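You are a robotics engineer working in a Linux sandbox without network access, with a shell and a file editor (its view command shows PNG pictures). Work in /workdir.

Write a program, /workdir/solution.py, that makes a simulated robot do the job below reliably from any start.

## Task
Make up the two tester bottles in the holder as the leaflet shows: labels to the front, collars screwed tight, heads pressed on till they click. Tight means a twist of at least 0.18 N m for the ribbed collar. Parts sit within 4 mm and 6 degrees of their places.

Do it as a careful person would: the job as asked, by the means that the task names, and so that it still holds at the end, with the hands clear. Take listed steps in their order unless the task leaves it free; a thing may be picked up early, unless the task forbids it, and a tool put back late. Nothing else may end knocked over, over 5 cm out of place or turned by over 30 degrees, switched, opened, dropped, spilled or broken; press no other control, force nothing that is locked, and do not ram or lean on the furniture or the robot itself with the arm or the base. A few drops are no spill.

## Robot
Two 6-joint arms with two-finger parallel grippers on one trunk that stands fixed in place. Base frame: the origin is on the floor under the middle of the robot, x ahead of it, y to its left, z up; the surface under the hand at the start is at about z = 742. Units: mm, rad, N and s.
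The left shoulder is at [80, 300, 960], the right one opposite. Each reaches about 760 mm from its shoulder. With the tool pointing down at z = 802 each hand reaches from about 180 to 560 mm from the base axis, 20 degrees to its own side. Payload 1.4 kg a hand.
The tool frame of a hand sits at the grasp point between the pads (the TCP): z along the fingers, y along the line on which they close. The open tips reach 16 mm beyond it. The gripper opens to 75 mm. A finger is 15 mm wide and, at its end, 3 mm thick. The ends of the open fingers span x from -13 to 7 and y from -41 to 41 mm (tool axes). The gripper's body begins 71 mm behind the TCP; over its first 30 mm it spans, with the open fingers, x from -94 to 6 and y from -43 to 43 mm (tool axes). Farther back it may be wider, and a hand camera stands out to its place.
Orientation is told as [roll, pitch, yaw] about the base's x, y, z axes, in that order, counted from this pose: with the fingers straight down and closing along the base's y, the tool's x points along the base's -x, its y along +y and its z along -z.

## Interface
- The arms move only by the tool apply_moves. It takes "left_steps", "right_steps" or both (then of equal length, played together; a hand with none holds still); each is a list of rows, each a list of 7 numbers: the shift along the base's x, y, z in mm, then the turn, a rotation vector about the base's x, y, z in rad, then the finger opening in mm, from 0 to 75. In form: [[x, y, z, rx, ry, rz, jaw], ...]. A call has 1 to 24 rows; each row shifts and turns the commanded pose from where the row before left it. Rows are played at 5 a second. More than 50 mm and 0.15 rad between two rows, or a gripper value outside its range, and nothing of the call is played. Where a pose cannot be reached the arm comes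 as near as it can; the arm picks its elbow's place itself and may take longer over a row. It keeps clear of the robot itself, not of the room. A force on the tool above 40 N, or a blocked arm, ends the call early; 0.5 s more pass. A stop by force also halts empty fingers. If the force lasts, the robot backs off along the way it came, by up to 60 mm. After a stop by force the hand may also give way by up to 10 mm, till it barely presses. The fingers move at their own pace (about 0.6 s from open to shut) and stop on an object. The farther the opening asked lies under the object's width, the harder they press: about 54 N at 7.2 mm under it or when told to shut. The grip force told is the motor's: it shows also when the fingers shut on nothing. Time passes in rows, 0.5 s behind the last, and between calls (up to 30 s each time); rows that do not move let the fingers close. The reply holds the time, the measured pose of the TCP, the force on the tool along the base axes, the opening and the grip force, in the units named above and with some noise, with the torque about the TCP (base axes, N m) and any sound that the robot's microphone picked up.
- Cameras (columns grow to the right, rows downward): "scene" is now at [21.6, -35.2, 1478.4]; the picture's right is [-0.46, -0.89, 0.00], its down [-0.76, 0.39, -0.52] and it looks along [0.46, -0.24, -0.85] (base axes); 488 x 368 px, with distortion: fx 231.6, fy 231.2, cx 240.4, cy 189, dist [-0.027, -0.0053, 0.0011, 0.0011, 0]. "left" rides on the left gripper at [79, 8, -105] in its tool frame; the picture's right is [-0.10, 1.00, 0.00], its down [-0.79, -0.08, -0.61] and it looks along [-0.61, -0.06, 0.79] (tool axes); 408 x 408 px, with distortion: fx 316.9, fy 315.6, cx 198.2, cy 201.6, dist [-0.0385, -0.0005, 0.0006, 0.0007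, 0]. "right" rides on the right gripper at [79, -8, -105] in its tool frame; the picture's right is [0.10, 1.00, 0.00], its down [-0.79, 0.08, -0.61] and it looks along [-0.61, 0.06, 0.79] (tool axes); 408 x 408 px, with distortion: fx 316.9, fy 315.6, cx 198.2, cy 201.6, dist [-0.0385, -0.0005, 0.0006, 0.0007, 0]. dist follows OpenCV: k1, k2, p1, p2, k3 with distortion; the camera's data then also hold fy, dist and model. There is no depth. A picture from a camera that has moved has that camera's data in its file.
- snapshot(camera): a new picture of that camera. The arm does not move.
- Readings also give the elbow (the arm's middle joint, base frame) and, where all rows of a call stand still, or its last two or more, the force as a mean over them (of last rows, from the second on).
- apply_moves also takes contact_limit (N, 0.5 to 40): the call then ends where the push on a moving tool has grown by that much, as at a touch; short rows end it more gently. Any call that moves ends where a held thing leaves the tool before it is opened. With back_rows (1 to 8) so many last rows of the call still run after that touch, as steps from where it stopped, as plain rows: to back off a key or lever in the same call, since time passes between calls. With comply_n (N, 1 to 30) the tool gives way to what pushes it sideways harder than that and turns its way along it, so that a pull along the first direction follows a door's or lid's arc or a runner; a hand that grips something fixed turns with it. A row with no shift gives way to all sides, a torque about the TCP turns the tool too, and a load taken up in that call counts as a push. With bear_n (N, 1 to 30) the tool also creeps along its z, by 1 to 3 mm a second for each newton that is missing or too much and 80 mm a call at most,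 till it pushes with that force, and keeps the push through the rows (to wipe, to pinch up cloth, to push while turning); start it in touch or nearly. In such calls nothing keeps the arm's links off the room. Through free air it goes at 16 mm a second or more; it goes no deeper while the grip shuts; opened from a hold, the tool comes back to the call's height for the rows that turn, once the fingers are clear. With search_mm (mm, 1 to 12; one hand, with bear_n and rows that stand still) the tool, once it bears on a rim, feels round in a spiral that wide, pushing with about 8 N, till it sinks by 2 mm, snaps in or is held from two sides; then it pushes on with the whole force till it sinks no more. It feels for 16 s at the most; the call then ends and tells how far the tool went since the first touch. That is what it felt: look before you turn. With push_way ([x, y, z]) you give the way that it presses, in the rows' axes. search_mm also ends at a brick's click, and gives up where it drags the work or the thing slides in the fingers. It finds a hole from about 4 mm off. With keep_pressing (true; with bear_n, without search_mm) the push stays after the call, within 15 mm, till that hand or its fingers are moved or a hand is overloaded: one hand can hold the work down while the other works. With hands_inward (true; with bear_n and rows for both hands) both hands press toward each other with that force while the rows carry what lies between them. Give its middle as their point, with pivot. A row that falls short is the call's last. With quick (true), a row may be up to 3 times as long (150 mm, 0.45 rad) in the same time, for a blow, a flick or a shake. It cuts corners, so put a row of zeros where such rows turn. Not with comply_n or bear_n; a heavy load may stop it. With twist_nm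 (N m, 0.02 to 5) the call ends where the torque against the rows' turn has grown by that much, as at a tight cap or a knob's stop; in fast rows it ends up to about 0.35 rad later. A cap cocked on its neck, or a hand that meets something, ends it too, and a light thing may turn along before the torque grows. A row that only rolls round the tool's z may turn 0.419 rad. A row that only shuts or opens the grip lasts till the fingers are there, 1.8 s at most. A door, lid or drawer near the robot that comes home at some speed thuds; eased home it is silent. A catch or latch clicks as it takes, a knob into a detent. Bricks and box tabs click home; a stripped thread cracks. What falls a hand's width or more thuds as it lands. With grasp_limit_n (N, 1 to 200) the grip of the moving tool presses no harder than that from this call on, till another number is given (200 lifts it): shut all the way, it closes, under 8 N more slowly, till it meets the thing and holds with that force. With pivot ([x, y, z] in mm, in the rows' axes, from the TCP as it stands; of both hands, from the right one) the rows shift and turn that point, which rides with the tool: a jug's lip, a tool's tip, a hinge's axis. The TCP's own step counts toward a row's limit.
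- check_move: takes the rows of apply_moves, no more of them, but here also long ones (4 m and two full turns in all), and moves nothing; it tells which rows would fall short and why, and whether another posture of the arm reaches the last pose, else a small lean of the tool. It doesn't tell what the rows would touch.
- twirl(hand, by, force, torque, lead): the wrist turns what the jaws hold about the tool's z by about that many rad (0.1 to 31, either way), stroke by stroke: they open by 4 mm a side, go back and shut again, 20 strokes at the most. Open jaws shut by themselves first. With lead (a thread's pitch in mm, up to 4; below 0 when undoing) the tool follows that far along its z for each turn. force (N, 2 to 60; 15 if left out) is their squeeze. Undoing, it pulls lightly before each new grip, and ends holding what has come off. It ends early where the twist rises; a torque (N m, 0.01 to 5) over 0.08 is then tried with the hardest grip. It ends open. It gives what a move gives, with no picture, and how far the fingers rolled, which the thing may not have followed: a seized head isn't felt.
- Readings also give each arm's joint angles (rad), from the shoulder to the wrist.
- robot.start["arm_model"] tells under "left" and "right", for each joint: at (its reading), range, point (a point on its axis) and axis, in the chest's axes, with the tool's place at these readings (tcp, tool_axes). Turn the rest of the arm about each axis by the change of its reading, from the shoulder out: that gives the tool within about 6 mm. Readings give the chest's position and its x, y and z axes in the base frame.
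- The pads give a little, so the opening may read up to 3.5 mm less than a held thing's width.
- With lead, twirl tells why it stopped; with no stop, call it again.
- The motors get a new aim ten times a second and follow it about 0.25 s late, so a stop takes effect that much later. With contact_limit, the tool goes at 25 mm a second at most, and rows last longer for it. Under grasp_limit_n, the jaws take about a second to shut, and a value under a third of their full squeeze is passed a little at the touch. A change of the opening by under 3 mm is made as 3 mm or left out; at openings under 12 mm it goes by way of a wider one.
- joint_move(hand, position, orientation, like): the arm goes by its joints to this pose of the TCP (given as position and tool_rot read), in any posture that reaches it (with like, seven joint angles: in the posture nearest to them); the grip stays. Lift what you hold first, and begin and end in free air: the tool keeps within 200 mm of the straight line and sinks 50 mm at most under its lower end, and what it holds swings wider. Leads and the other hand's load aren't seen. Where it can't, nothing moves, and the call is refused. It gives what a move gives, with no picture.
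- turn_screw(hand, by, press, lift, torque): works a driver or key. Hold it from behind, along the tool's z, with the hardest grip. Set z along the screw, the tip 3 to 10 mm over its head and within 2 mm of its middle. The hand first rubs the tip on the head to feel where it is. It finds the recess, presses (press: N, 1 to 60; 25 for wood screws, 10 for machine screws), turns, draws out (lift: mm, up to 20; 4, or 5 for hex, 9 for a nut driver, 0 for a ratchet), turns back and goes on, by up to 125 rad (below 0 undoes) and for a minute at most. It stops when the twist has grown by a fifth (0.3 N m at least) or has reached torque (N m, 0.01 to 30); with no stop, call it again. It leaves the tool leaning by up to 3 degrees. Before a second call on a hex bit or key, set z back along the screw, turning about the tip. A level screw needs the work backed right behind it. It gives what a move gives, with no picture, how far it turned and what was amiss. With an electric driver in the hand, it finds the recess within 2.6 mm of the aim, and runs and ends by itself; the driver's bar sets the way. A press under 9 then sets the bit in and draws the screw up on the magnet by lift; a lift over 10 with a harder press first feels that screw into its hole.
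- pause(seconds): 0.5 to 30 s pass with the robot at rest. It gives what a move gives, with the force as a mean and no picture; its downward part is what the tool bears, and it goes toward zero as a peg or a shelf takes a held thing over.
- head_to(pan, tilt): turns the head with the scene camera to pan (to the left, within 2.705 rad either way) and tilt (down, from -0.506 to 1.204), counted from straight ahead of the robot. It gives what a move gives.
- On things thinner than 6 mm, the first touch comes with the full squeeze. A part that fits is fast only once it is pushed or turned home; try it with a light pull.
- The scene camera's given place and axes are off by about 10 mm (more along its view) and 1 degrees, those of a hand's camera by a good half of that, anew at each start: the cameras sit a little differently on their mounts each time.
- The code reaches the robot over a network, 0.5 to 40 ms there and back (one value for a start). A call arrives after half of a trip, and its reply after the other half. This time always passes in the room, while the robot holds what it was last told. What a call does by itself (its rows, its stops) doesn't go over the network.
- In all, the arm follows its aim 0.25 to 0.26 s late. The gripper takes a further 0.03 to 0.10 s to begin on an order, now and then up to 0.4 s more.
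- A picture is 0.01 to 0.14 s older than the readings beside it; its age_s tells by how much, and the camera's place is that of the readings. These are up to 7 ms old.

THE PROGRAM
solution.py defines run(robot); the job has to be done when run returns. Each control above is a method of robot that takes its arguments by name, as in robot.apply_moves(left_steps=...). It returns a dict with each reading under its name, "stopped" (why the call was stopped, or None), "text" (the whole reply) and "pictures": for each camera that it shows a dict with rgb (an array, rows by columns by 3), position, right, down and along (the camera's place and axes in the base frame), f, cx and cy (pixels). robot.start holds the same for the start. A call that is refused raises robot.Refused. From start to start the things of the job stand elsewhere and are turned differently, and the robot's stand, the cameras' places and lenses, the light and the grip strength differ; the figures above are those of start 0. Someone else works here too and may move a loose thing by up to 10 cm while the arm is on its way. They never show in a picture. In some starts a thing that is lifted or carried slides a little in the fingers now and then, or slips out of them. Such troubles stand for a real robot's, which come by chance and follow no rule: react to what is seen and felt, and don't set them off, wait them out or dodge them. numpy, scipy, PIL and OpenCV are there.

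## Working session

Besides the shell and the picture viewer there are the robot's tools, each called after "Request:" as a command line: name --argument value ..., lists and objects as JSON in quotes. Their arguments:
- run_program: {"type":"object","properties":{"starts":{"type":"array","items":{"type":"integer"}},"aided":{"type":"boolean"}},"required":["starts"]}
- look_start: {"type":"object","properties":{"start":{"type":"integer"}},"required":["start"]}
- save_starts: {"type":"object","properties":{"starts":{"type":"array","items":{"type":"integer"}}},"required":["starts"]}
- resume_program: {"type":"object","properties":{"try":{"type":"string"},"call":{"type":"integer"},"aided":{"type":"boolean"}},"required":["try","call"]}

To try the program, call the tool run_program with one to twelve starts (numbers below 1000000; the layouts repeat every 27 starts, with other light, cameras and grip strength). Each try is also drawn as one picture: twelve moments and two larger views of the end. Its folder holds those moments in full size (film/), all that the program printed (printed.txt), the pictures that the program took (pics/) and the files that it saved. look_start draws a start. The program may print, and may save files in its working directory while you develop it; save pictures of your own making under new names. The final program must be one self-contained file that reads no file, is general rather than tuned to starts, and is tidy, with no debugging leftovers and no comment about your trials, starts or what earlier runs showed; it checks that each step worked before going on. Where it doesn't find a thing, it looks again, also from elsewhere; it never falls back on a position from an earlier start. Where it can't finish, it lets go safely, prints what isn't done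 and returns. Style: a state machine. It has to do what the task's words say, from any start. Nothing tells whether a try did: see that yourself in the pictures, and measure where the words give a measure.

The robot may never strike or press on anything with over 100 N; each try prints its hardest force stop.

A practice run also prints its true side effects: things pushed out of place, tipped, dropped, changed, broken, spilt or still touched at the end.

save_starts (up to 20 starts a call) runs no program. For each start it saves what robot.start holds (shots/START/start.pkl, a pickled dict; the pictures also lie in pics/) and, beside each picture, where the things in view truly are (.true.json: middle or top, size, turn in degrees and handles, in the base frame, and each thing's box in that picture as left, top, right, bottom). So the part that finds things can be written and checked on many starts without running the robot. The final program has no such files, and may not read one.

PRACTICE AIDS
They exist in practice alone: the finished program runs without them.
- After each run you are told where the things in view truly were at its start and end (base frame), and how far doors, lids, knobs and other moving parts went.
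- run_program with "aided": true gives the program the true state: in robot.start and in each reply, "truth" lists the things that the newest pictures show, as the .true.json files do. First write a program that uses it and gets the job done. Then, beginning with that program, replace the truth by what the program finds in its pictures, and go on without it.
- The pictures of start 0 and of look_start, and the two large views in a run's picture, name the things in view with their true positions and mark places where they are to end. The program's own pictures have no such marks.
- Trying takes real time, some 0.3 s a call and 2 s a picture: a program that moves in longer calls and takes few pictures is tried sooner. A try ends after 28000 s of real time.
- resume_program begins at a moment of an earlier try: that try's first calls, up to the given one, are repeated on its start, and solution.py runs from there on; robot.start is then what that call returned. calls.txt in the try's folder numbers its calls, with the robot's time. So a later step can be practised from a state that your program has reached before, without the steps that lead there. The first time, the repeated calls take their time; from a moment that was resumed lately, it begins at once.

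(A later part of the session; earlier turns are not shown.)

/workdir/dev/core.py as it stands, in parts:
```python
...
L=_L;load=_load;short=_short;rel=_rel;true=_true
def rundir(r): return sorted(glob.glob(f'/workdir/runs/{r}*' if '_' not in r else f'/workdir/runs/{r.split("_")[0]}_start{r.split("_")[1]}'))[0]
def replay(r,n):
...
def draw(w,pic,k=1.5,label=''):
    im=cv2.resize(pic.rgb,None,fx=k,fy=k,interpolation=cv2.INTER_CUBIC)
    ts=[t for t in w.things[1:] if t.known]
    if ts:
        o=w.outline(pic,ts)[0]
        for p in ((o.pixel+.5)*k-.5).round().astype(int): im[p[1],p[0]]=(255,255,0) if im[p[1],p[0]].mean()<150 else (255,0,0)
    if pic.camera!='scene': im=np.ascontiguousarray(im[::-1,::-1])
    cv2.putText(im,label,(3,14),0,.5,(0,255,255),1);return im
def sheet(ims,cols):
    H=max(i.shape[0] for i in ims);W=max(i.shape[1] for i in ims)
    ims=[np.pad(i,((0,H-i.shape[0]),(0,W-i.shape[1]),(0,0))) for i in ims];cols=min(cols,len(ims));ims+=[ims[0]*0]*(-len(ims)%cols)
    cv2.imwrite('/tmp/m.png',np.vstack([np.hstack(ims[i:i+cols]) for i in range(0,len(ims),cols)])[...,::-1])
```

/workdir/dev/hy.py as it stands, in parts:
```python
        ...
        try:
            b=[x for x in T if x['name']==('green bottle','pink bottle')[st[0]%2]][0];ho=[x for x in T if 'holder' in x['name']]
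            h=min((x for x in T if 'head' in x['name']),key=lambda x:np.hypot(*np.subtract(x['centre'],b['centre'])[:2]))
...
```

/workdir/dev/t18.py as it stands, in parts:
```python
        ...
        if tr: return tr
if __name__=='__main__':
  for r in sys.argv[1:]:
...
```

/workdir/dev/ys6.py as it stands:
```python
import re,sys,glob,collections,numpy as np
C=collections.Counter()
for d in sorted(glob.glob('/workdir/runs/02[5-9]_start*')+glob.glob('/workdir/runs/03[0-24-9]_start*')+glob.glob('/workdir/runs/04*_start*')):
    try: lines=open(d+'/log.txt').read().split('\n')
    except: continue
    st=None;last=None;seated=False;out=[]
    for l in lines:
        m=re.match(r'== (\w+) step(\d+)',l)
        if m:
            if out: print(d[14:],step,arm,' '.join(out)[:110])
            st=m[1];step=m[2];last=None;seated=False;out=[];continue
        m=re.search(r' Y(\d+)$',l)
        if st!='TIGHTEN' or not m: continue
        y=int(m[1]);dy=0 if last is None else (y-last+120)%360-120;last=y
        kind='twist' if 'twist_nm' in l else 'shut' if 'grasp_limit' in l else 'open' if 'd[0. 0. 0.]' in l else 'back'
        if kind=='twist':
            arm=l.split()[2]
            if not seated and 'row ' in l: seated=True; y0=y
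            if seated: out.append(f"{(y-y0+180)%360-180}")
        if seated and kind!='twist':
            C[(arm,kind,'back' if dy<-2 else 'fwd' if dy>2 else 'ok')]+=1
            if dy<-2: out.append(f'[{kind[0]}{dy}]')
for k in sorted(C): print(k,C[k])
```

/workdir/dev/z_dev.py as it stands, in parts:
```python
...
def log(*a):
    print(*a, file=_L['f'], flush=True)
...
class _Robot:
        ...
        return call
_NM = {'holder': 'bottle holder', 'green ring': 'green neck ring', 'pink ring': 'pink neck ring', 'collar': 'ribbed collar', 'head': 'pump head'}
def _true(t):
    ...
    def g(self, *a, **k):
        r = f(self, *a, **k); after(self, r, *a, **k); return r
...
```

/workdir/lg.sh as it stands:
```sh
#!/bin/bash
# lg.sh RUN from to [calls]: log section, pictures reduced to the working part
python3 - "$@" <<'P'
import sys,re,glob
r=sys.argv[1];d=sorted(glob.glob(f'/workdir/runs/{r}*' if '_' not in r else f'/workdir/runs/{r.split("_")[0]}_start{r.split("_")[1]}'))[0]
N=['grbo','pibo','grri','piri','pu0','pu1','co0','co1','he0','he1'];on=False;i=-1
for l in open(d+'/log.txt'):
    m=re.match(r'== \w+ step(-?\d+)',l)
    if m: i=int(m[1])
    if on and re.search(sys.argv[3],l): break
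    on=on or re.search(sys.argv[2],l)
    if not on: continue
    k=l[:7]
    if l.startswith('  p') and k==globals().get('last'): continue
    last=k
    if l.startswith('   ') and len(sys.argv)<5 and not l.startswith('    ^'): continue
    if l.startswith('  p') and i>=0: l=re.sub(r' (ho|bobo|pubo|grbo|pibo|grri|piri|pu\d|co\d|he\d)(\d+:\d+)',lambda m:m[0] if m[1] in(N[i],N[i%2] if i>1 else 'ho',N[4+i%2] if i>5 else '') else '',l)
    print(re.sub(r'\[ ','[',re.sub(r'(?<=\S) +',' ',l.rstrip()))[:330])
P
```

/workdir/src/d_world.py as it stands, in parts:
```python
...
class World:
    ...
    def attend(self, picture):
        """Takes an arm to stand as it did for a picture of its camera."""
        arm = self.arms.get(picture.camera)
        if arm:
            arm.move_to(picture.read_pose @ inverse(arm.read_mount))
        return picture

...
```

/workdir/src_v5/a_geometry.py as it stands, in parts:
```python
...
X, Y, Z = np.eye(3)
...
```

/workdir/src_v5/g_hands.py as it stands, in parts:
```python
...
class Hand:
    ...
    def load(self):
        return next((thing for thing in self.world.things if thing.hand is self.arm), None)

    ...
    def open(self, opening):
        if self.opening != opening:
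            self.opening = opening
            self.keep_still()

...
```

```bash
cd /workdir/dev && ../lg.sh 036_64 'RECOVER step7 collar call639' 'XXXX' c 2>/dev/null | head -32 | cut -c1-200; python3 - <<'E'
from core import *
ims=[]
for n in (237,239,240,241):
    job,pic=replay('036_64',n); ims.append(draw(job.world,pic,1.1,str(n)))
    print(n,[(x['name'],x['centre'],x.get('yaw'),x.get('tilt')) for x in L['truth'] if 'pink bot' in x['name'] or 'holder' in x['name']])
sheet(ims,2)
E
```

```text
== RECOVER step7 collar call639 cpu175
   c640 t1056 l n2 d[0. 0. 0.] r[0. 0. 0.] j0 -> [413.1 113. 911.7] F[-1.4 -2.9 6. ] M[0.1, -0.3, -0.03] g0.0/41.5
      lag [5.7 -0.9 0.3] [-1.2 2.7 -3.6 -18.8 7.2 0.2]
   c641 t1058 l n2 d[0. 0. 0.] r[0. 0. 0.] j12 -> [411.3 113.6 911.8] F[-2.1 -0.1 0. ] M[0.01, 0.05, -0.01] g12.1/0.1 {'left hand out of reach, approached as far as the arm can': "row 1 (row 1: the ar
!! Trouble the left arm fell short
== RECOVER step7 collar call641 cpu175
   c642 t1059 l n2 d[0. 0. 0.] r[0. 0. 0.] j12 -> [411.3 113.6 911.8] F[-0.1 0.2 -0.2] M[0.02, 0.09, 0.04] g12.1/0.0
   c643 t1060 l n5 d[-7.1 1.1 44.3] r[0. 0. 0.] j12 -> [418.7 117.3 952.6] F[0.6 0.1 -0.8] M[-0.07, 0.0, 0.01] g12.1/0.1
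      lag [-14.5 -2.6 3.5] [20.7 -44.1 48.4 2. 1.3 19.2]
   c644 t1061 r n2 d[0. 0. 0.] r[0. 0. 0.] j48 -> [222.9 -518.7 1040.3] F[1.2 -0.1 0.5] M[0.0, 0.03, -0.03] g48.4/0.1
   c645 t1065 l n14 d[-168.7 394.7 77.4] r[4.2 -0.3 31.5] j12 -> [250.1 512.7 1030.8] F[0. 0.1 0.9] M[-0.02, 0.07, 0.05] g12.1/0.1
      lag [-14.6 -3.4 2.7] [-32.3 -32.3 19.7 24.8 -10.5 -35.4]
   c646 t1066 l n2 d[-14.6 -3.4 2.7] r[-0.6 0.4 -0.3] j12 -> [236.6 510.1 1033.5] F[1.5 1.9 3. ] M[0.02, 0.04, 0.04] g12.1/0.1
== CHOOSE step7 collar call646 cpu175
  p239 s pibo42:30 pu19:12 co123:24 seat[-0.4 0.1 6.4] ax[-0.6 -0.2] btilt0.4 T[-9.9 4.3 13.9]/4 T[-8.1 -0.7 8.6]/4
  find ho False [417.6 173.7 737.5] h15 t0
== TIGHTEN step7 collar call647 cpu176
   c648 t1070 l n15 d[187.1 -381.6 -77.7] r[1. -3.3 -20. ] j12 -> [423.5 127.5 957.5] F[-1.1 -0.5 0.6] M[-0.01, 0.02, -0.03] g12.1/0.1 Y306
   c649 t1072 l n2 d[0. 0. 0.] r[0. 0. 0.] j48 -> [423. 127.4 956.8] F[-0.5 0.4 -1.2] M[0.0, 0.05, 0.01] g48.0/0.0 Y306
  p240 l pibo153:36 pu159:36 co1125:34 seat[-0.4 0.1 6.4] ax[-0.6 -0.2] btilt0.4 T[-9.9 4.3 13.8]/4 T[-8.1 -0.8 8.5]/4
!! Trouble it is not where it was
== RECOVER step7 collar call650 cpu177
   c651 t1073 l n2 d[0. 0. 0.] r[0. 0. 0.] j48 -> [423. 127.4 956.8] F[-0.4 0.4 -1.7] M[0.0, 0.02, 0.01] g48.0/0.0
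   c652 t1074 r n2 d[0. 0. 0.] r[0. 0. 0.] j48 -> [222.9 -518.7 1040.3] F[0.8 -1. 1.6] M[-0.01, 0.04, 0.01] g48.4/0.0
   c653 t1078 l n15 d[-190.4 381.8 77.6] r[-2.8 2.5 20.3] j48 -> [231. 510.2 1032.7] F[1.8 1.3 2.2] M[-0.03, 0.03, 0.04] g48.0/0.1
      lag [1.7 -0.6 1.2] [5.2 1.8 -6.7 3.4 -0.5 4.6]
== CHOOSE step7 collar call653 cpu177
  p241 s pibo42:30 pu19:12 co123:24 seat[-0.4 0.1 6.4] ax[-0.6 -0.2] btilt0.4 T[-9.9 4.3 13.8]/4 T[-8.1 -0.8 8.4]/4
  find ho False [417.6 173.6 737.3] h15 t0
== TIGHTEN step7 collar call654 cpu178
   c655 t1082 l n15 d[190.7 -381.7 -77.7] r[2.2 -3.1 -20.2] j48 -> [421.3 126.5 956.7] F[3.4 -3.2 1.8] M[0.02, 0.09, 0.0] g48.0/0.0 Y306
      lag [1.5 1.6 -0.8] [-5.2 3.2 -1.3 -3. -1.4 -9.3]
237 [('pink bottle', [434.0, 133.0, 823.0], -76.0, 0), ('bottle holder', [416.0, 180.0, 757.0], -75.0, 0)]
239 [('pink bottle', [443.0, 127.0, 821.0], -68.0, 4)]
240 [('pink bottle', [443.0, 127.0, 821.0], -68.0, 4), ('bottle holder', [418.0, 187.0, 757.0], -73.0, 0)]
241 [('pink bottle', [443.0, 127.0, 821.0], -68.0, 4)]
```

View /tmp/m.png

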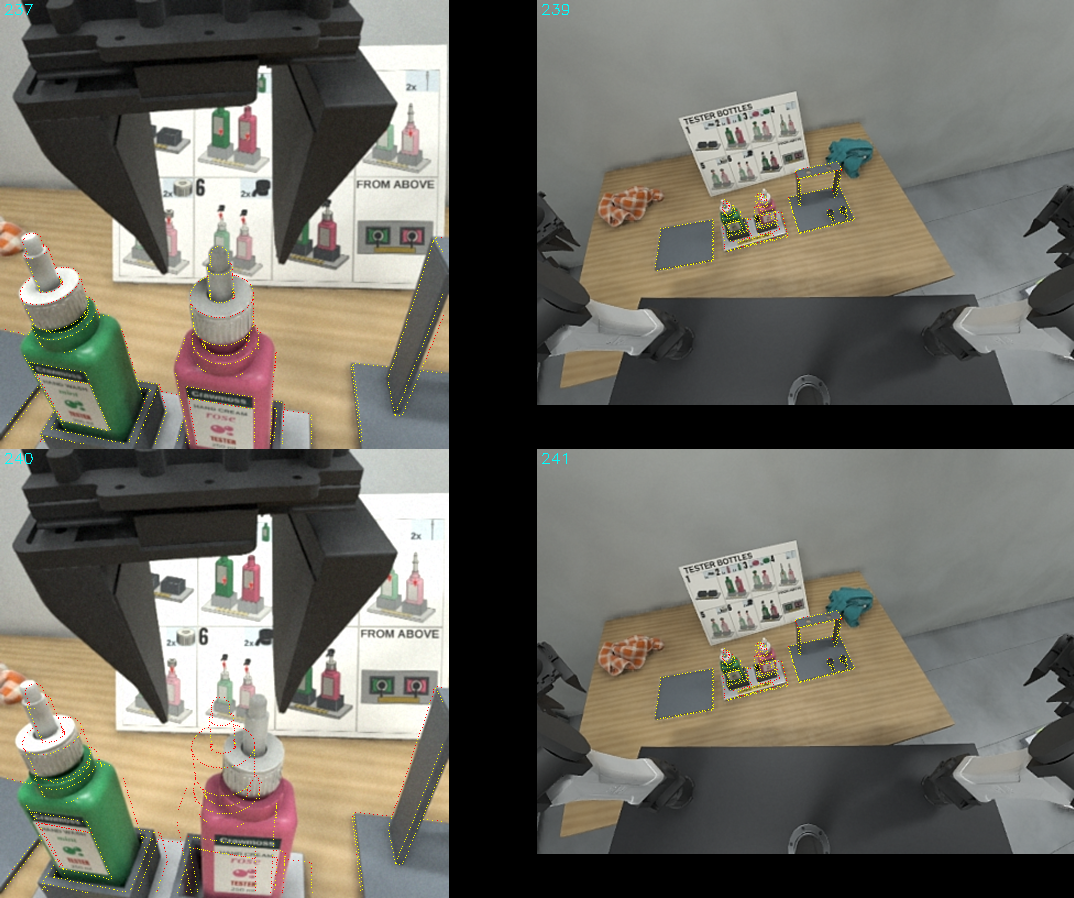

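```bash
cd /workdir/dev && cat > ys7.py <<'E'
import glob,re,sys,numpy as np,collections
C=collections.Counter(); ev=[]
for d in sorted(glob.glob('/workdir/runs/0*_start*')):
    r=d.split('/')[-1].replace('_start','_')
    if int(r[:3])<int(sys.argv[1]): continue
    prev=None
    try: f=open(d+'/log.txt')
    except: continue
    for l in f:
        if l.startswith('=='): prev=None; tight=False; continue
        m=re.match(r"   c(\d+) t\d+ (\w) n(\d+) d\[(.*?)\] r\[(.*?)\] j(\d+) (.*?)-> \[(.*?)\] F\[(.*?)\] M\[(.*?)\] g(\S+)/.* Y(\d+)",l)
        if not m: continue
        kind='shut' if 'grasp' in m[7] else 'twist' if 'twist' in m[7] else 'open' if not np.any(np.array(m[4].split(),float)) and not np.any(np.array(m[5].split(),float)) else 'move'
        p=np.array(m[8].split(),float); y=int(m[12])
        if prev and prev[0]==m[2]:
            dy=(y-prev[2]+180)%360-180; dp=np.linalg.norm(p-prev[1]-np.array(m[4].split(),float)*(kind=='move'))
            C[kind,tight,'n']+=1
            if dy<-3: C[kind,tight,'back']+=1
            if kind in('shut','open') and dp>2.5 or dy<-12: ev.append(f'{r} c{m[1]} {kind} t{int(tight)} dy{dy} dp{dp:.1f} g{m[11]}')
        if 'torque grew' in l: tight=True
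        prev=(m[2],p,y)
print(sorted(C.items())); print(len(ev)); print('; '.join(ev[-60:]))
E
python3 ys7.py 24
```

```text
[(('move', False, 'n'), 1018), (('move', True, 'back'), 258), (('move', True, 'n'), 3216), (('open', False, 'n'), 826), (('open', True, 'back'), 82), (('open', True, 'n'), 1798), (('shut', False, 'back'), 1), (('shut', False, 'n'), 964), (('shut', True, 'back'), 137), (('shut', True, 'n'), 1969), (('twist', False, 'n'), 964), (('twist', True, 'back'), 1), (('twist', True, 'n'), 1452)]
346
033_25 c266 open t1 dy-23 dp1.4 g48.2; 033_25 c327 move t1 dy-15 dp1.7 g30.9; 033_25 c378 open t1 dy0 dp3.7 g48.2; 033_25 c406 shut t1 dy-23 dp0.7 g30.0; 033_25 c418 open t1 dy-97 dp0.9 g74.9; 033_25 c433 move t1 dy-17 dp2.0 g48.2; 033_25 c481 move t1 dy-13 dp1.1 g30.8; 033_25 c493 open t1 dy-43 dp1.3 g48.0; 033_25 c531 move t1 dy-13 dp2.6 g30.2; 033_25 c558 open t1 dy-48 dp0.4 g48.1; 033_25 c567 open t1 dy-20 dp0.1 g48.4; 033_25 c589 open t1 dy-28 dp1.2 g75.0; 033_25 c627 open t1 dy0 dp3.5 g48.2; 033_25 c711 open t1 dy-27 dp0.8 g74.5; 033_25 c721 move t1 dy-34 dp1.4 g48.1; 033_25 c739 shut t1 dy-13 dp1.5 g30.2; 033_25 c745 open t1 dy-15 dp1.3 g47.8; 033_26 c258 open t0 dy-1 dp3.1 g48.1; 033_26 c350 move t1 dy-15 dp1.0 g31.0; 033_26 c427 move t1 dy-15 dp1.9 g30.9; 033_26 c634 open t1 dy0 dp3.1 g48.1; 034_32 c366 open t1 dy-28 dp0.2 g48.0; 034_33 c376 open t1 dy-14 dp0.6 g48.0; 034_33 c386 shut t1 dy-13 dp1.4 g30.0; 034_33 c508 shut t1 dy-13 dp1.3 g30.5; 034_33 c523 open t1 dy-1 dp2.7 g48.0; 034_36 c362 shut t1 dy-18 dp3.0 g30.2; 034_37 c395 open t1 dy0 dp2.7 g48.1; 034_42 c386 open t0 dy0 dp2.7 g47.8; 034_42 c518 open t1 dy-1 dp2.9 g48.4; 035_35 c500 shut t1 dy-7 dp2.9 g30.8; 035_54 c425 shut t1 dy-19 dp2.4 g31.0; 035_55 c449 open t1 dy-15 dp1.4 g48.5; 035_55 c457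 open t1 dy-22 dp0.9 g48.1; 035_55 c465 open t1 dy-24 dp0.2 g48.1; 035_56 c481 open t1 dy-20 dp1.2 g48.0; 035_57 c406 open t1 dy-21 dp1.3 g48.4; 035_57 c506 open t1 dy-20 dp0.6 g47.9; 035_57 c564 shut t1 dy-15 dp1.3 g31.1; 035_57 c568 shut t1 dy-40 dp2.4 g31.0; 035_57 c586 open t1 dy-17 dp0.5 g48.1; 035_60 c447 open t1 dy-21 dp1.0 g48.0; 035_60 c453 shut t1 dy-17 dp0.3 g30.4; 035_60 c463 open t1 dy-22 dp0.8 g47.6; 035_60 c489 shut t1 dy-29 dp1.0 g30.0; 035_61 c495 open t1 dy-22 dp0.2 g48.1; 035_63 c372 shut t1 dy-31 dp0.7 g30.1; 035_63 c376 shut t1 dy-23 dp0.6 g30.1; 035_63 c384 shut t1 dy-13 dp1.3 g30.8; 036_64 c438 shut t1 dy-43 dp0.6 g30.8; 036_64 c450 shut t1 dy-25 dp0.7 g30.8; 036_64 c452 open t1 dy-19 dp0.3 g48.0; 036_64 c638 shut t1 dy-24 dp16.6 g32.0; 036_64 c639 twist t1 dy-21 dp16.0 g3.5; 036_69 c762 open t1 dy-18 dp0.1 g48.0; 036_70 c482 shut t1 dy-25 dp1.3 g30.4; 036_70 c494 shut t1 dy1 dp2.7 g31.1; 036_71 c369 shut t1 dy-17 dp0.6 g30.5; 036_71 c371 open t1 dy-20 dp0.6 g48.4; 036_71 c547 open t1 dy-29 dp0.1 g48.4
```

```bash
cd /workdir && ls dev | tr '\n' ' '; sed -n '/^_wrap(Hand, .play/,$p' runs/033_start25/solution.py | tail -n +2 | cut -c1-220; ./lg.sh 035_55 'TIGHTEN step7' 'CHOOSE' c | grep -E 'twist_nm' | sed -E 's/d\[.*\] r\[.* (\S+)\] j0/\1/; s/-> \[[^]]*\]//' | cut -c1-100 | tail -12
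```

```text
ba0.py bulk.py core.py dr.py e1.py e10.py e11.py e12.py e13.py e14.py e15.py e16.py e2.py e3.py e4.py e5.py e6.py e7.py e8.py e9.py exlib.py fb.py fdbg.py fe.py fing.py fit0.py fitshape.py fr.py fs1.py fs2.py g.json hy.py kerr.py kin.py mont.py moved.py ortho.py ov.py sb.py show0.py sl.py t10.py t11.py t12.py t13.py t14.py t15.py t16.py t17.py t18.py t19.py t2.py t20.py t21.py t22.py t3.py t4.py t5.py t6.py t7.py t8.py t9.py t_ik.py tr.py truecam.py x_body.py ys.py ys2.py ys3.py ys4.py ys5.py ys6.py ys7.py z_dev.py zoom.py def EXPERIMENT(job):
    rnd=np.random.default_rng(int(abs(job.robot.start['left_position'][2])*10))
    job.steps=[job.steps[i] for i in ([0,1,2,4,6] if rnd.random()<.5 else [0,1,3,5,7])]
    while job.state not in (State.TIGHTEN,State.DONE): job.advance()
    self=job; step, world = self.step, self.world
    arm, tools = self.planner.stroke(step)
    grips, swept = inverse(step.goal) @ tools, np.abs(np.unwrap(heading(tools)) - heading(tools[0]))
    self.transfer = Transfer(arm, step.hold, grips[0])
    hand, proud = self.hand, np.clip(origin(step.offset)[2], 0, step.proud)
    self.helper.park()
    hand.open(min(hand.opening, step.hold.opening))
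    hand.travel(backed_off(shift(proud * Z) @ tools[0]))
    hand.open(step.hold.opening)
    self.eyes.look(arm.name)
    hand.move(shift(proud * Z) @ step.goal @ grips[0])
    self.eyes.look(arm.name)
    log('LEAN',arm.name,180-tilt(tools[0])/DEG)
    def note(tag):
        _L['truth']=hand.reply['truth']; a,b,h=_true(step.part),_true(step.base),_true(world.holder)
        log(f"@@ {tag} Y{(b['yaw']-a['yaw'])%360:.0f} b{b['yaw']} t{b.get('tilt')} c{a['centre']} h{h and h['yaw']} hand{heading(arm.read_pose)/DEG:.1f} {origin(arm.read_pose)} g{arm.gap}/{hand.reply[arm.name+'_finger_fo
    resisted=False
    while not resisted:
        heights = np.maximum(proud - swept / (2 * np.pi) * THREAD_PITCH, 0)
        tools = shift(heights[:, None] * Z) @ step.goal @ grips
        hand.shut(FIRM_GRIP)
        start = arm.pose
        resisted = hand.twist(shift(-0.7 * Z * (proud > 0)) @ tools, *SCREWING)
        turned = -heading(arm.pose @ inverse(start))
        _L['truth']=hand.reply['truth']; Y0=_true(step.base)['yaw']-_true(step.part)['yaw']; log('Y0',Y0%360)
        hand.open(step.hold.opening)
        proud = 0.0 if resisted else heights[-1]
        if not resisted: hand.follow(arm.solve(shift(proud * Z) @ step.goal @ grips[swept <= max(turned, 0)][::-1]), 45)
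    def Ynow():
        _L['truth']=hand.reply['truth']; return _true(step.base)['yaw']-_true(step.part)['yaw']
    def at(a): return step.goal@turn(Z,-np.asarray(a)*DEG)@grips[0]
    last=swept[-1]/DEG; a=turned/DEG
    for n in range(64):
        k=rnd.choice(list('ACWT')); b=rnd.uniform(20,last-45)
        hand.follow(arm.solve(at(np.linspace(a,b,8))),45)
        centred=rnd.random()<.5
        if centred: self.eyes.look(arm.name); hand.settle(at(b),0.4)
        note(f'{k}{int(centred)} back')
        start=arm.pose; rest=inverse(step.goal)@start
        hand.shut(FIRM_GRIP); note(k+' shut')
        if n<44 and wrap((Ynow()-Y0)*DEG)/DEG>5:
            hand.follow(arm.solve(at(np.linspace(b,b-20,4)[1:])),45); note(k+' undo'); b-=20
        hand.twist(at(np.linspace(b,last,8)), *(PROVING if n%3 else SCREWING)); note(k+' twist')
        a=-heading(arm.pose@inverse(at(0)))/DEG
        if k=='C': hand.settle(step.goal@turn(Z,heading(arm.pose@inverse(start)))@rest,0.4); note('C centre')
        if k=='T':
            hand.opening=step.hold.opening; hand.follow(arm.solve(at(a+np.linspace(1,3,3))),45); a+=3
        if k=='W': hand.open(75); note('W open'); hand.open(step.hold.opening)
        else: hand.open(step.hold.opening); note(k+' open')
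   c444 t605 r n23 -110.1 {'twist_nm': 0.45}  F[-3.4 -3. 0.7] M[0.06, -0.04, 0.08] g30.6/41.9 Y272
   c448 t616 r n23 -110.1 {'twist_nm': 0.45}  F[1.3 0.8 -0.3] M[-0.02, 0.11, -0.02] g30.4/41.7 stopp
   c452 t625 r n24 -44.5 {'twist_nm': 0.38}  F[-2.9 -1.9 0.5] M[0.01, -0.01, 0.03] g31.2/41.7 stoppe
   c456 t632 r n24 -44.5 {'twist_nm': 0.38}  F[1.1 1. 1.7] M[-0.01, -0.01, 0.05] g30.0/41.4 stopped 
   c460 t640 r n24 -44.6 {'twist_nm': 0.38}  F[-2.7 -0.8 -0.7] M[0.03, -0.01, 0.08] g31.2/40.8 stopp
   c464 t646 r n24 -44.6 {'twist_nm': 0.38}  F[-3.5 -1. 0. ] M[0.05, -0.02, 0.02] g30.0/42.1 stopped
   c468 t655 r n24 -44.6 {'twist_nm': 0.38}  F[-2.5 -2.8 0.8] M[0.07, -0.02, 0.0] g31.0/42.1 stopped
   c472 t662 r n24 -44.5 {'twist_nm': 0.38}  F[-2.7 -1.2 0. ] M[0.01, -0.03, 0.04] g30.2/42.0 stoppe
   c476 t666 r n24 -44.5 {'twist_nm': 0.38}  F[-3.7 -1. 0. ] M[0.0, -0.07, 0.01] g30.0/42.7 stopped 
   c480 t671 r n24 -44.6 {'twist_nm': 0.38}  F[-2.8 -1.3 -0.8] M[0.01, -0.05, 0.0] g30.0/42.5 stoppe
   c484 t677 r n24 -44.6 {'twist_nm': 0.38}  F[-1.3 0. -0.1] M[0.04, 0.0, 0.03] g30.0/41.4 stopped i
   c488 t683 r n24 -44.6 {'twist_nm': 0.38}  F[-2.1 -1.2 0.7] M[0.02, -0.03, -0.01] g30.0/39.8 stopp
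```

```bash
cd /workdir && grep -n -E 'shut\(|twirl|grasp_limit' dev/e1[0-5].py dev/e[5-9].py | cut -c1-210; python3 dev/ys6.py 2>/dev/null | grep -E '^03[56]' | cut -c1-200 | head -40
```

```text
dev/e10.py:5:    hand.shut(45)
dev/e11.py:17:    def regrip(to): h.open(48);go(to-S['a']+.01,8);h.shut(45)
dev/e11.py:19:        h.shut(grip);a=S['a'];r=go(-105-a,deg,twist_nm=T);m=h.moment()[2];d=a-S['a']
dev/e11.py:26:        go(-100-S['a'],8);h.shut(45);go(min(S['y']+25,85),5);h.open(48);go(-rng.uniform(0,35)-S['a'],8)
dev/e12.py:20:        m='ABCDE'[k%5];y0=Y();y1=fing(0,3,grasp_limit_n=(40,200)[k%2]);fing(0,1,grasp_limit_n=40) if k%2 else 0
dev/e12.py:23:        if m=='B': y3=fing(70,grasp_limit_n=200)
dev/e12.py:24:        if m=='C': fing(0,grasp_limit_n=200);y3=fing(70)
dev/e12.py:25:        if m=='D': fing(0,grasp_limit_n=10);fing(0,grasp_limit_n=3);y3=fing(48)
dev/e13.py:23:        if k=='B': hand.shut(5); note('B touch')
dev/e13.py:24:        hand.shut(FIRM_GRIP); note(k+' shut')
dev/e13.py:30:        if k=='B': hand.shut(5); note('B relax')
dev/e14.py:22:        hand.shut(FIRM_GRIP)
dev/e14.py:33:        if k!='A': hand.shut(5); note(k+' touch')
dev/e14.py:34:        hand.shut(FIRM_GRIP); note(k+' shut')
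dev/e14.py:37:        if k=='B': hand.shut(5); note('B relax')
dev/e15.py:25:        hand.shut(FIRM_GRIP)
dev/e15.py:44:        hand.shut(FIRM_GRIP); note(k+' shut')
dev/e5.py:23:        go(cur,hi,dz,dz+1.5*(k==0),8);dz+=1.5*(k==0);cur=hi;h.shut(35)
dev/e6.py:16:        go(hi,8);h.shut(f);a=tr();g=arm.gap
dev/e9.py:17:    def regrip(to): h.open(48);go(to-S['a']+.01,8);h.shut(45)
dev/e9.py:20:        h.shut(45);o=[v,go(-105-S['a'],5,twist_nm=v),tr()]
dev/e9.py:21:        h.open(48);go(-100-S['a']+.01,8);o+=['open',tr()];h.shut(45)
035_start35 6 l 0 3 [s-5] -2 -1 [s-6] -5 -5
035_start35 7 r 0 [s-7] -1 0 2 [s-4] 0 1
035_start50 6 l 0 25 29 [s-6] 23 [s-7] 16 16 16
035_start50 7 r 0 3 15 18 28 44 44 44 43 44
035_start54 6 r 0 3 4 5 6 7
035_start54 7 r 0 [s-19] -2 [s-6] -1 [s-7] -2 [s-5] -2 [s-6] -1 [o-8] -1 0 0 4 9 10 11 10 13
035_start55 6 l 0 2 3 4 4
035_start55 7 r 0 [o-15] -3 [s-3] 1 [o-22] -1 -1 [o-24] 0 [s-7] 0 -1 1 4 5
035_start56 6 l 0 1 1 1 2
035_start56 7 r 0 [o-20] -3 -2 2 2 4 4 9 9 10 17 17 19 20 20
035_start57 6 l 0 [s-5] -1 [o-21] -2 3 [s-5] 2 4 4
035_start57 7 r 0 [s-11] -2 [o-20] 9 8 9 9 14 21 21 20 22 29 [s-7] 22 22 29 29 [s-15] 15 [s-40] -1 6 6 7 10 [o-17] 1 [s-8] -3 
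035_start57 7 r 0 0 0 0
035_start58 6 l 0 2 3 4 5
035_start58 7 r 0 1 2 3 3
035_start59 6 r 0 1 2 3 3
035_start59 7 r 0 6 [s-12] -3 -2 0 0
035_start60 6 l 0 -1 [s-8] -4 [s-10] -1 1 1 3 3
035_start60 7 r 0 [o-21] 1 [s-17] 2 [s-6] -1 [s-3] -2 [o-22] 1 2 4 7 [s-10] 7 16 [s-29] 0 1 2 5 17 [s-7] 10 [s-4] 6 [s-6] 2 5
035_start61 6 r 0 [s-5] -5 2 3 [s-3] -1 [s-5] -6 -5
035_start61 7 r 0 0 [o-22] 1 [s-12] -5 -3 1 2 2
035_start63 6 l 0 1 1 [s-31] -5 [s-23] -3 [s-4] -5 [s-13] -5 [s-7] -3 -3 -2 -1 0
035_start63 7 r 0 2 5 6 21 21 21 22 22 22 22 22 22 22 22 22 22 22 22 23 23 25 26 26 26 26
036_start64 6 l 0 0 0 [s-9] 0 1 [s-43] -6 -4 [s-6] -5 [s-25] -6 [o-19] -6 [s-4] -5 -5 -3 -1
036_start64 7 l 0 [s-24] -46
036_start65 6 l 0 1 4 4 4
036_start67 6 l 0 [s-5] -3 [o-4] -2 0 2 3 3
036_start67 7 r 0 2 4 5 5
036_start69 6 l 0 0 1 8 10 10 13 [s-7] 6 7 7 [s-7] 1
036_start69 7 r 0 3 [o-18] 0 [s-6] -3 [s-8] -6 -2 2 4 4
036_start70 6 l 0 [o-9] -3 [s-4] -3 [s-10] -3 1 2 1 [s-9] -4 [s-8] -2 -1 1 0 [s-10] -3 3 [s-25] -4 [o-8] -3 -1 1 2 3
036_start70 7 r 0 [o-8] [s-9] -3 -3 2 2 3 4 10 11 11 11 12
036_start71 6 l 0 [s-17] 1 [o-20] 3 4 6 7 9
036_start71 7 r 0 [o-29] -3 6 7 6 6 6
```

```bash
cd /workdir/dev && python3 t18.py 036_66 036_72 2>&1 | grep -v ' s8 ' | cut -c1-200; grep -n 'find pu1 True' ../runs/036_start{66,68,72}/log.txt | cut -d/ -f3- | cut -c1-150; cat > lastfind.py <<'E'
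from core import *
import re
def findpics(r,pat):
    n=0
    for l in open(rundir(r)+'/log.txt'):
        m=re.match(r'  p(\d+)',l)
        if m: n=int(m[1])
        if re.match('  find '+pat,l): yield n
def after(r,n):
    job,pic=replay(r,n); w2=load(f'{rundir(r)}/st/p{n+1:03d}.job',None).world; w2.attend(pic); return draw(w2,pic,1.0,f'{r} {n}')
if __name__=='__main__':
    sheet([after(a.split(':')[0],n) for a in sys.argv[1:] for n in findpics(*a.split(':'))],3)
E
python3 lastfind.py '036_66:pu1 T' '036_72:pu1 T' '036_68:pu1 T'
```

```text
036_66 pump mid [694.4   26.2   11.54] axis [-0.2   0.98 -0.01] x [-0.01  0.01  1.  ]
 h128 s16.0 | l 82/0 cinf w-3 f-3 ('fore', 'pu0') | r 27/0 cinf w-6 f-7 ('fore', 'bar') -> None 0.1
 h95 s16.0 | l 61/0 cinf w-7 f-1 ('fore', 'pibo') | r 38/0 cinf w-10 f-13 ('palm', 'post') -> None 0.1
 h55 s16.0 | l 40/0 cinf w-22 f-2 ('fore', 'pibo') | r 47/0 cinf w-10 f-13 ('palm', 'post') -> None 0.1
 h15 s16.0 | l 13/0 cinf w-34 f-24 ('fore', 'pibo') | r 52/0 cinf w-13 f-8 ('link', 'bar') -> None 0.1
 h166 s16.0 | l 88/0 cinf w-4 f-5 ('fore', 'pu0') | r 11/0 cinf w-4 f-9 ('link', 'ho') -> None 0.1
036_72 pump mid [ 674.65 -164.35    8.07] axis [-0.52  0.85  0.05] x [ 0.03 -0.04  1.  ]
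 h128 s16.0 | l 26/0 cinf w-21 f-19 ('cam', 'ho') | r 111/0 cinf w-15 f-5 ('palm', 'ho') -> None 0.2
 h95 s16.0 | l 0/0 cinf | r 109/0 cinf w-14 f-6 ('palm', 'post') -> None 0.2
 h55 s16.0 | l 0/0 cinf | r 104/0 cinf w-10 f-12 ('cam', 'post') -> None 0.2
 h15 s16.0 | l 0/0 cinf | r 101/0 cinf w-6 f-8 ('fore', 'bar') -> None 0.1
 h166 s16.0 | l 82/0 cinf w-29 f-15 ('cam', 'pibo') | r 113/0 cinf w-7 f-7 ('palm', 'post') -> None 0.3
036_start66/log.txt:464:  find pu1 True [717.1 -65.1 745.1] h-80 t89 ([447.0, 180.0, 850.0], 6.0, 0)
036_start68/log.txt:321:  find pu1 True [689.7 -52.3 753.3] h121 t90 ([432.0, 107.0, 864.0], -52.0, 0)
036_start68/log.txt:357:  find pu1 True [607.7 -18.8 797.1] h3 t110 ([432.0, 107.0, 864.0], -52.0, 0)
036_start68/log.txt:382:  find pu1 True [620.8  39.3 792.5] h18 t113 ([432.0, 107.0, 864.0], -52.0, 0)
036_start68/log.txt:461:  find pu1 True [ 676.8 -273.4  746.6] h-30 t83 ([592.0, -229.0, 760.0], 52.0, 83)
036_start72/log.txt:395:  find pu1 True [ 721.6 -240.5  736.6] h-57 t87 ([661.0, -179.0, 739.0], 12.0, 86)
```

View /tmp/m.png

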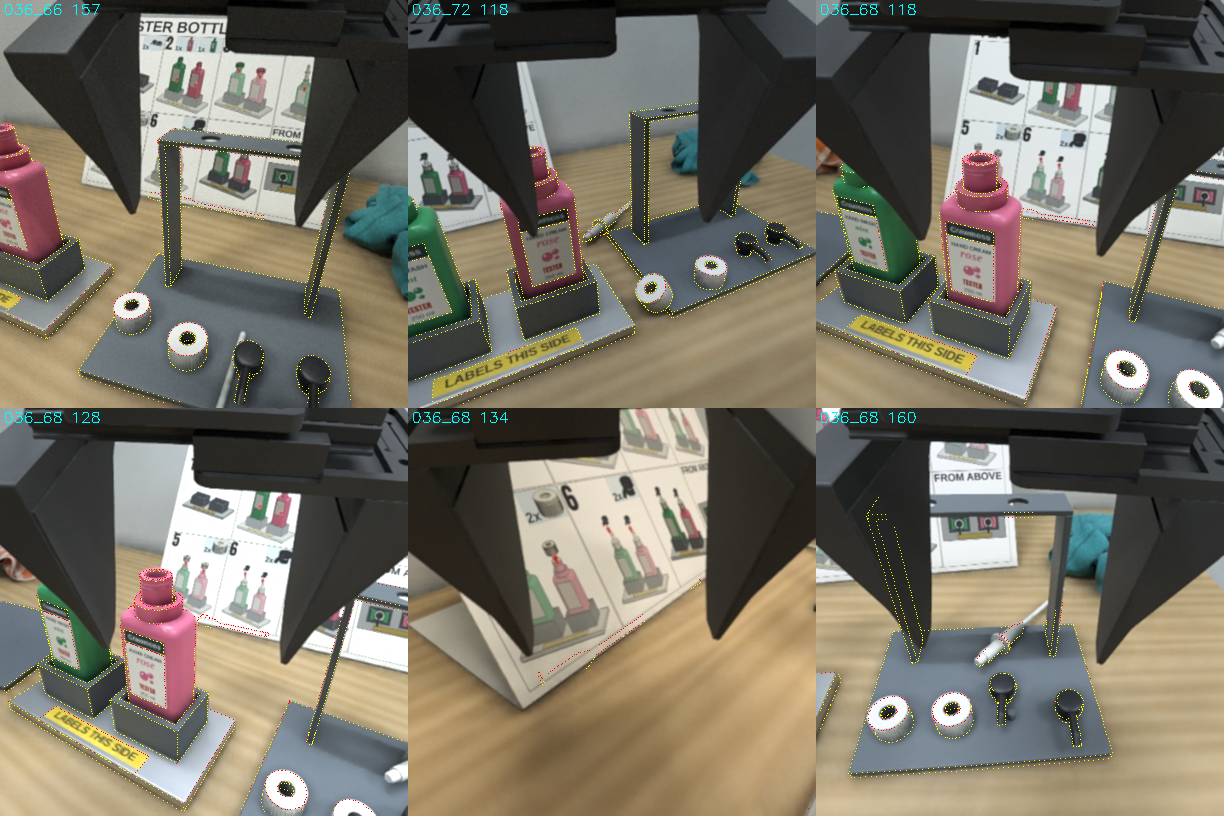

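```bash
cd /workdir/dev && ../lg.sh 036_71 'DROP step 9' 'nowhere' 2>/dev/null | grep -E 'hints|==' | cut -c1-150 | head -14; python3 - <<'E'
from core import *
import re
n=0
for l in open(rundir('036_71')+'/log.txt'):
    m=re.match(r'  p(\d+)',l)
    if m: n=int(m[1])
    if l.startswith('!! DROP step 9'): break
ims=[];seen=[]
for k in range(n+1,n+300):
    cam,data,tr=pickle.load(open(f"{rundir('036_71')}/st/p{k:03d}.pkl",'rb'))
    h=[(x['centre'],x.get('tilt')) for x in tr if x['name']=='pump head' and x['centre'][2]<900]
    if h: seen.append((k,cam[0],h))
print(n,seen[:6],len(seen))
for k in [n+1,n+2]+[s[0] for s in seen[:4]]:
    job,pic=replay('036_71',k); ims.append(draw(job.world,pic,1,str(k)))
sheet(ims,3)
E
```

```text
== RECOVER step9 head call648 cpu136
== CHOOSE step9 head call651 cpu136
== LOCATE step9 head call652 cpu136
  hints [526.7 -398.6 774.3] ([455.0, -36.0, 954.0], -91.0, 1)
  hints [540.2 -398.1 774.3] [223.6 -200.2 768.4] ([455.0, -36.0, 954.0], -91.0, 1)
  hints [180. -370.6 766.4] [539.9 -403.3 774.4] ([455.0, -36.0, 954.0], -91.0, 1)
  hints [197.7 -418.2 766.4] ([455.0, -36.0, 954.0], -91.0, 1)
  hints [191.1 -198.8 768.5] ([455.0, -36.0, 954.0], -91.0, 1)
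  hints [541.2 -400. 774.4] [524.4 -297.1 774.4] ([455.0, -36.0, 954.0], -91.0, 1)
  hints [538.4 -408. 774.7] ([455.0, -36.0, 954.0], -91.0, 1)
  hints [530.1 -410.9 774.7] ([455.0, -36.0, 954.0], -91.0, 1)
  hints [439.1 -61.6 780.7] [536.4 -407.4 774.5] ([455.0, -36.0, 954.0], -91.0, 1)
  hints [520.4 -294.1 774.9] ([455.0, -36.0, 954.0], -91.0, 1)
  hints [437.2 -34. 778.7] ([455.0, -36.0, 954.0], -91.0, 1)
249 [(250, 's', [([151.0, -433.0, 752.0], 72)]), (251, 'r', [([151.0, -433.0, 752.0], 72)]), (252, 'r', [([151.0, -433.0, 752.0], 72)]), (253, 'r', [([151.0, -433.0, 752.0], 72)]), (254, 'r', [([151.0, -433.0, 752.0], 72)]), (259, 'l', [([151.0, -433.0, 752.0], 72)])] 113
```

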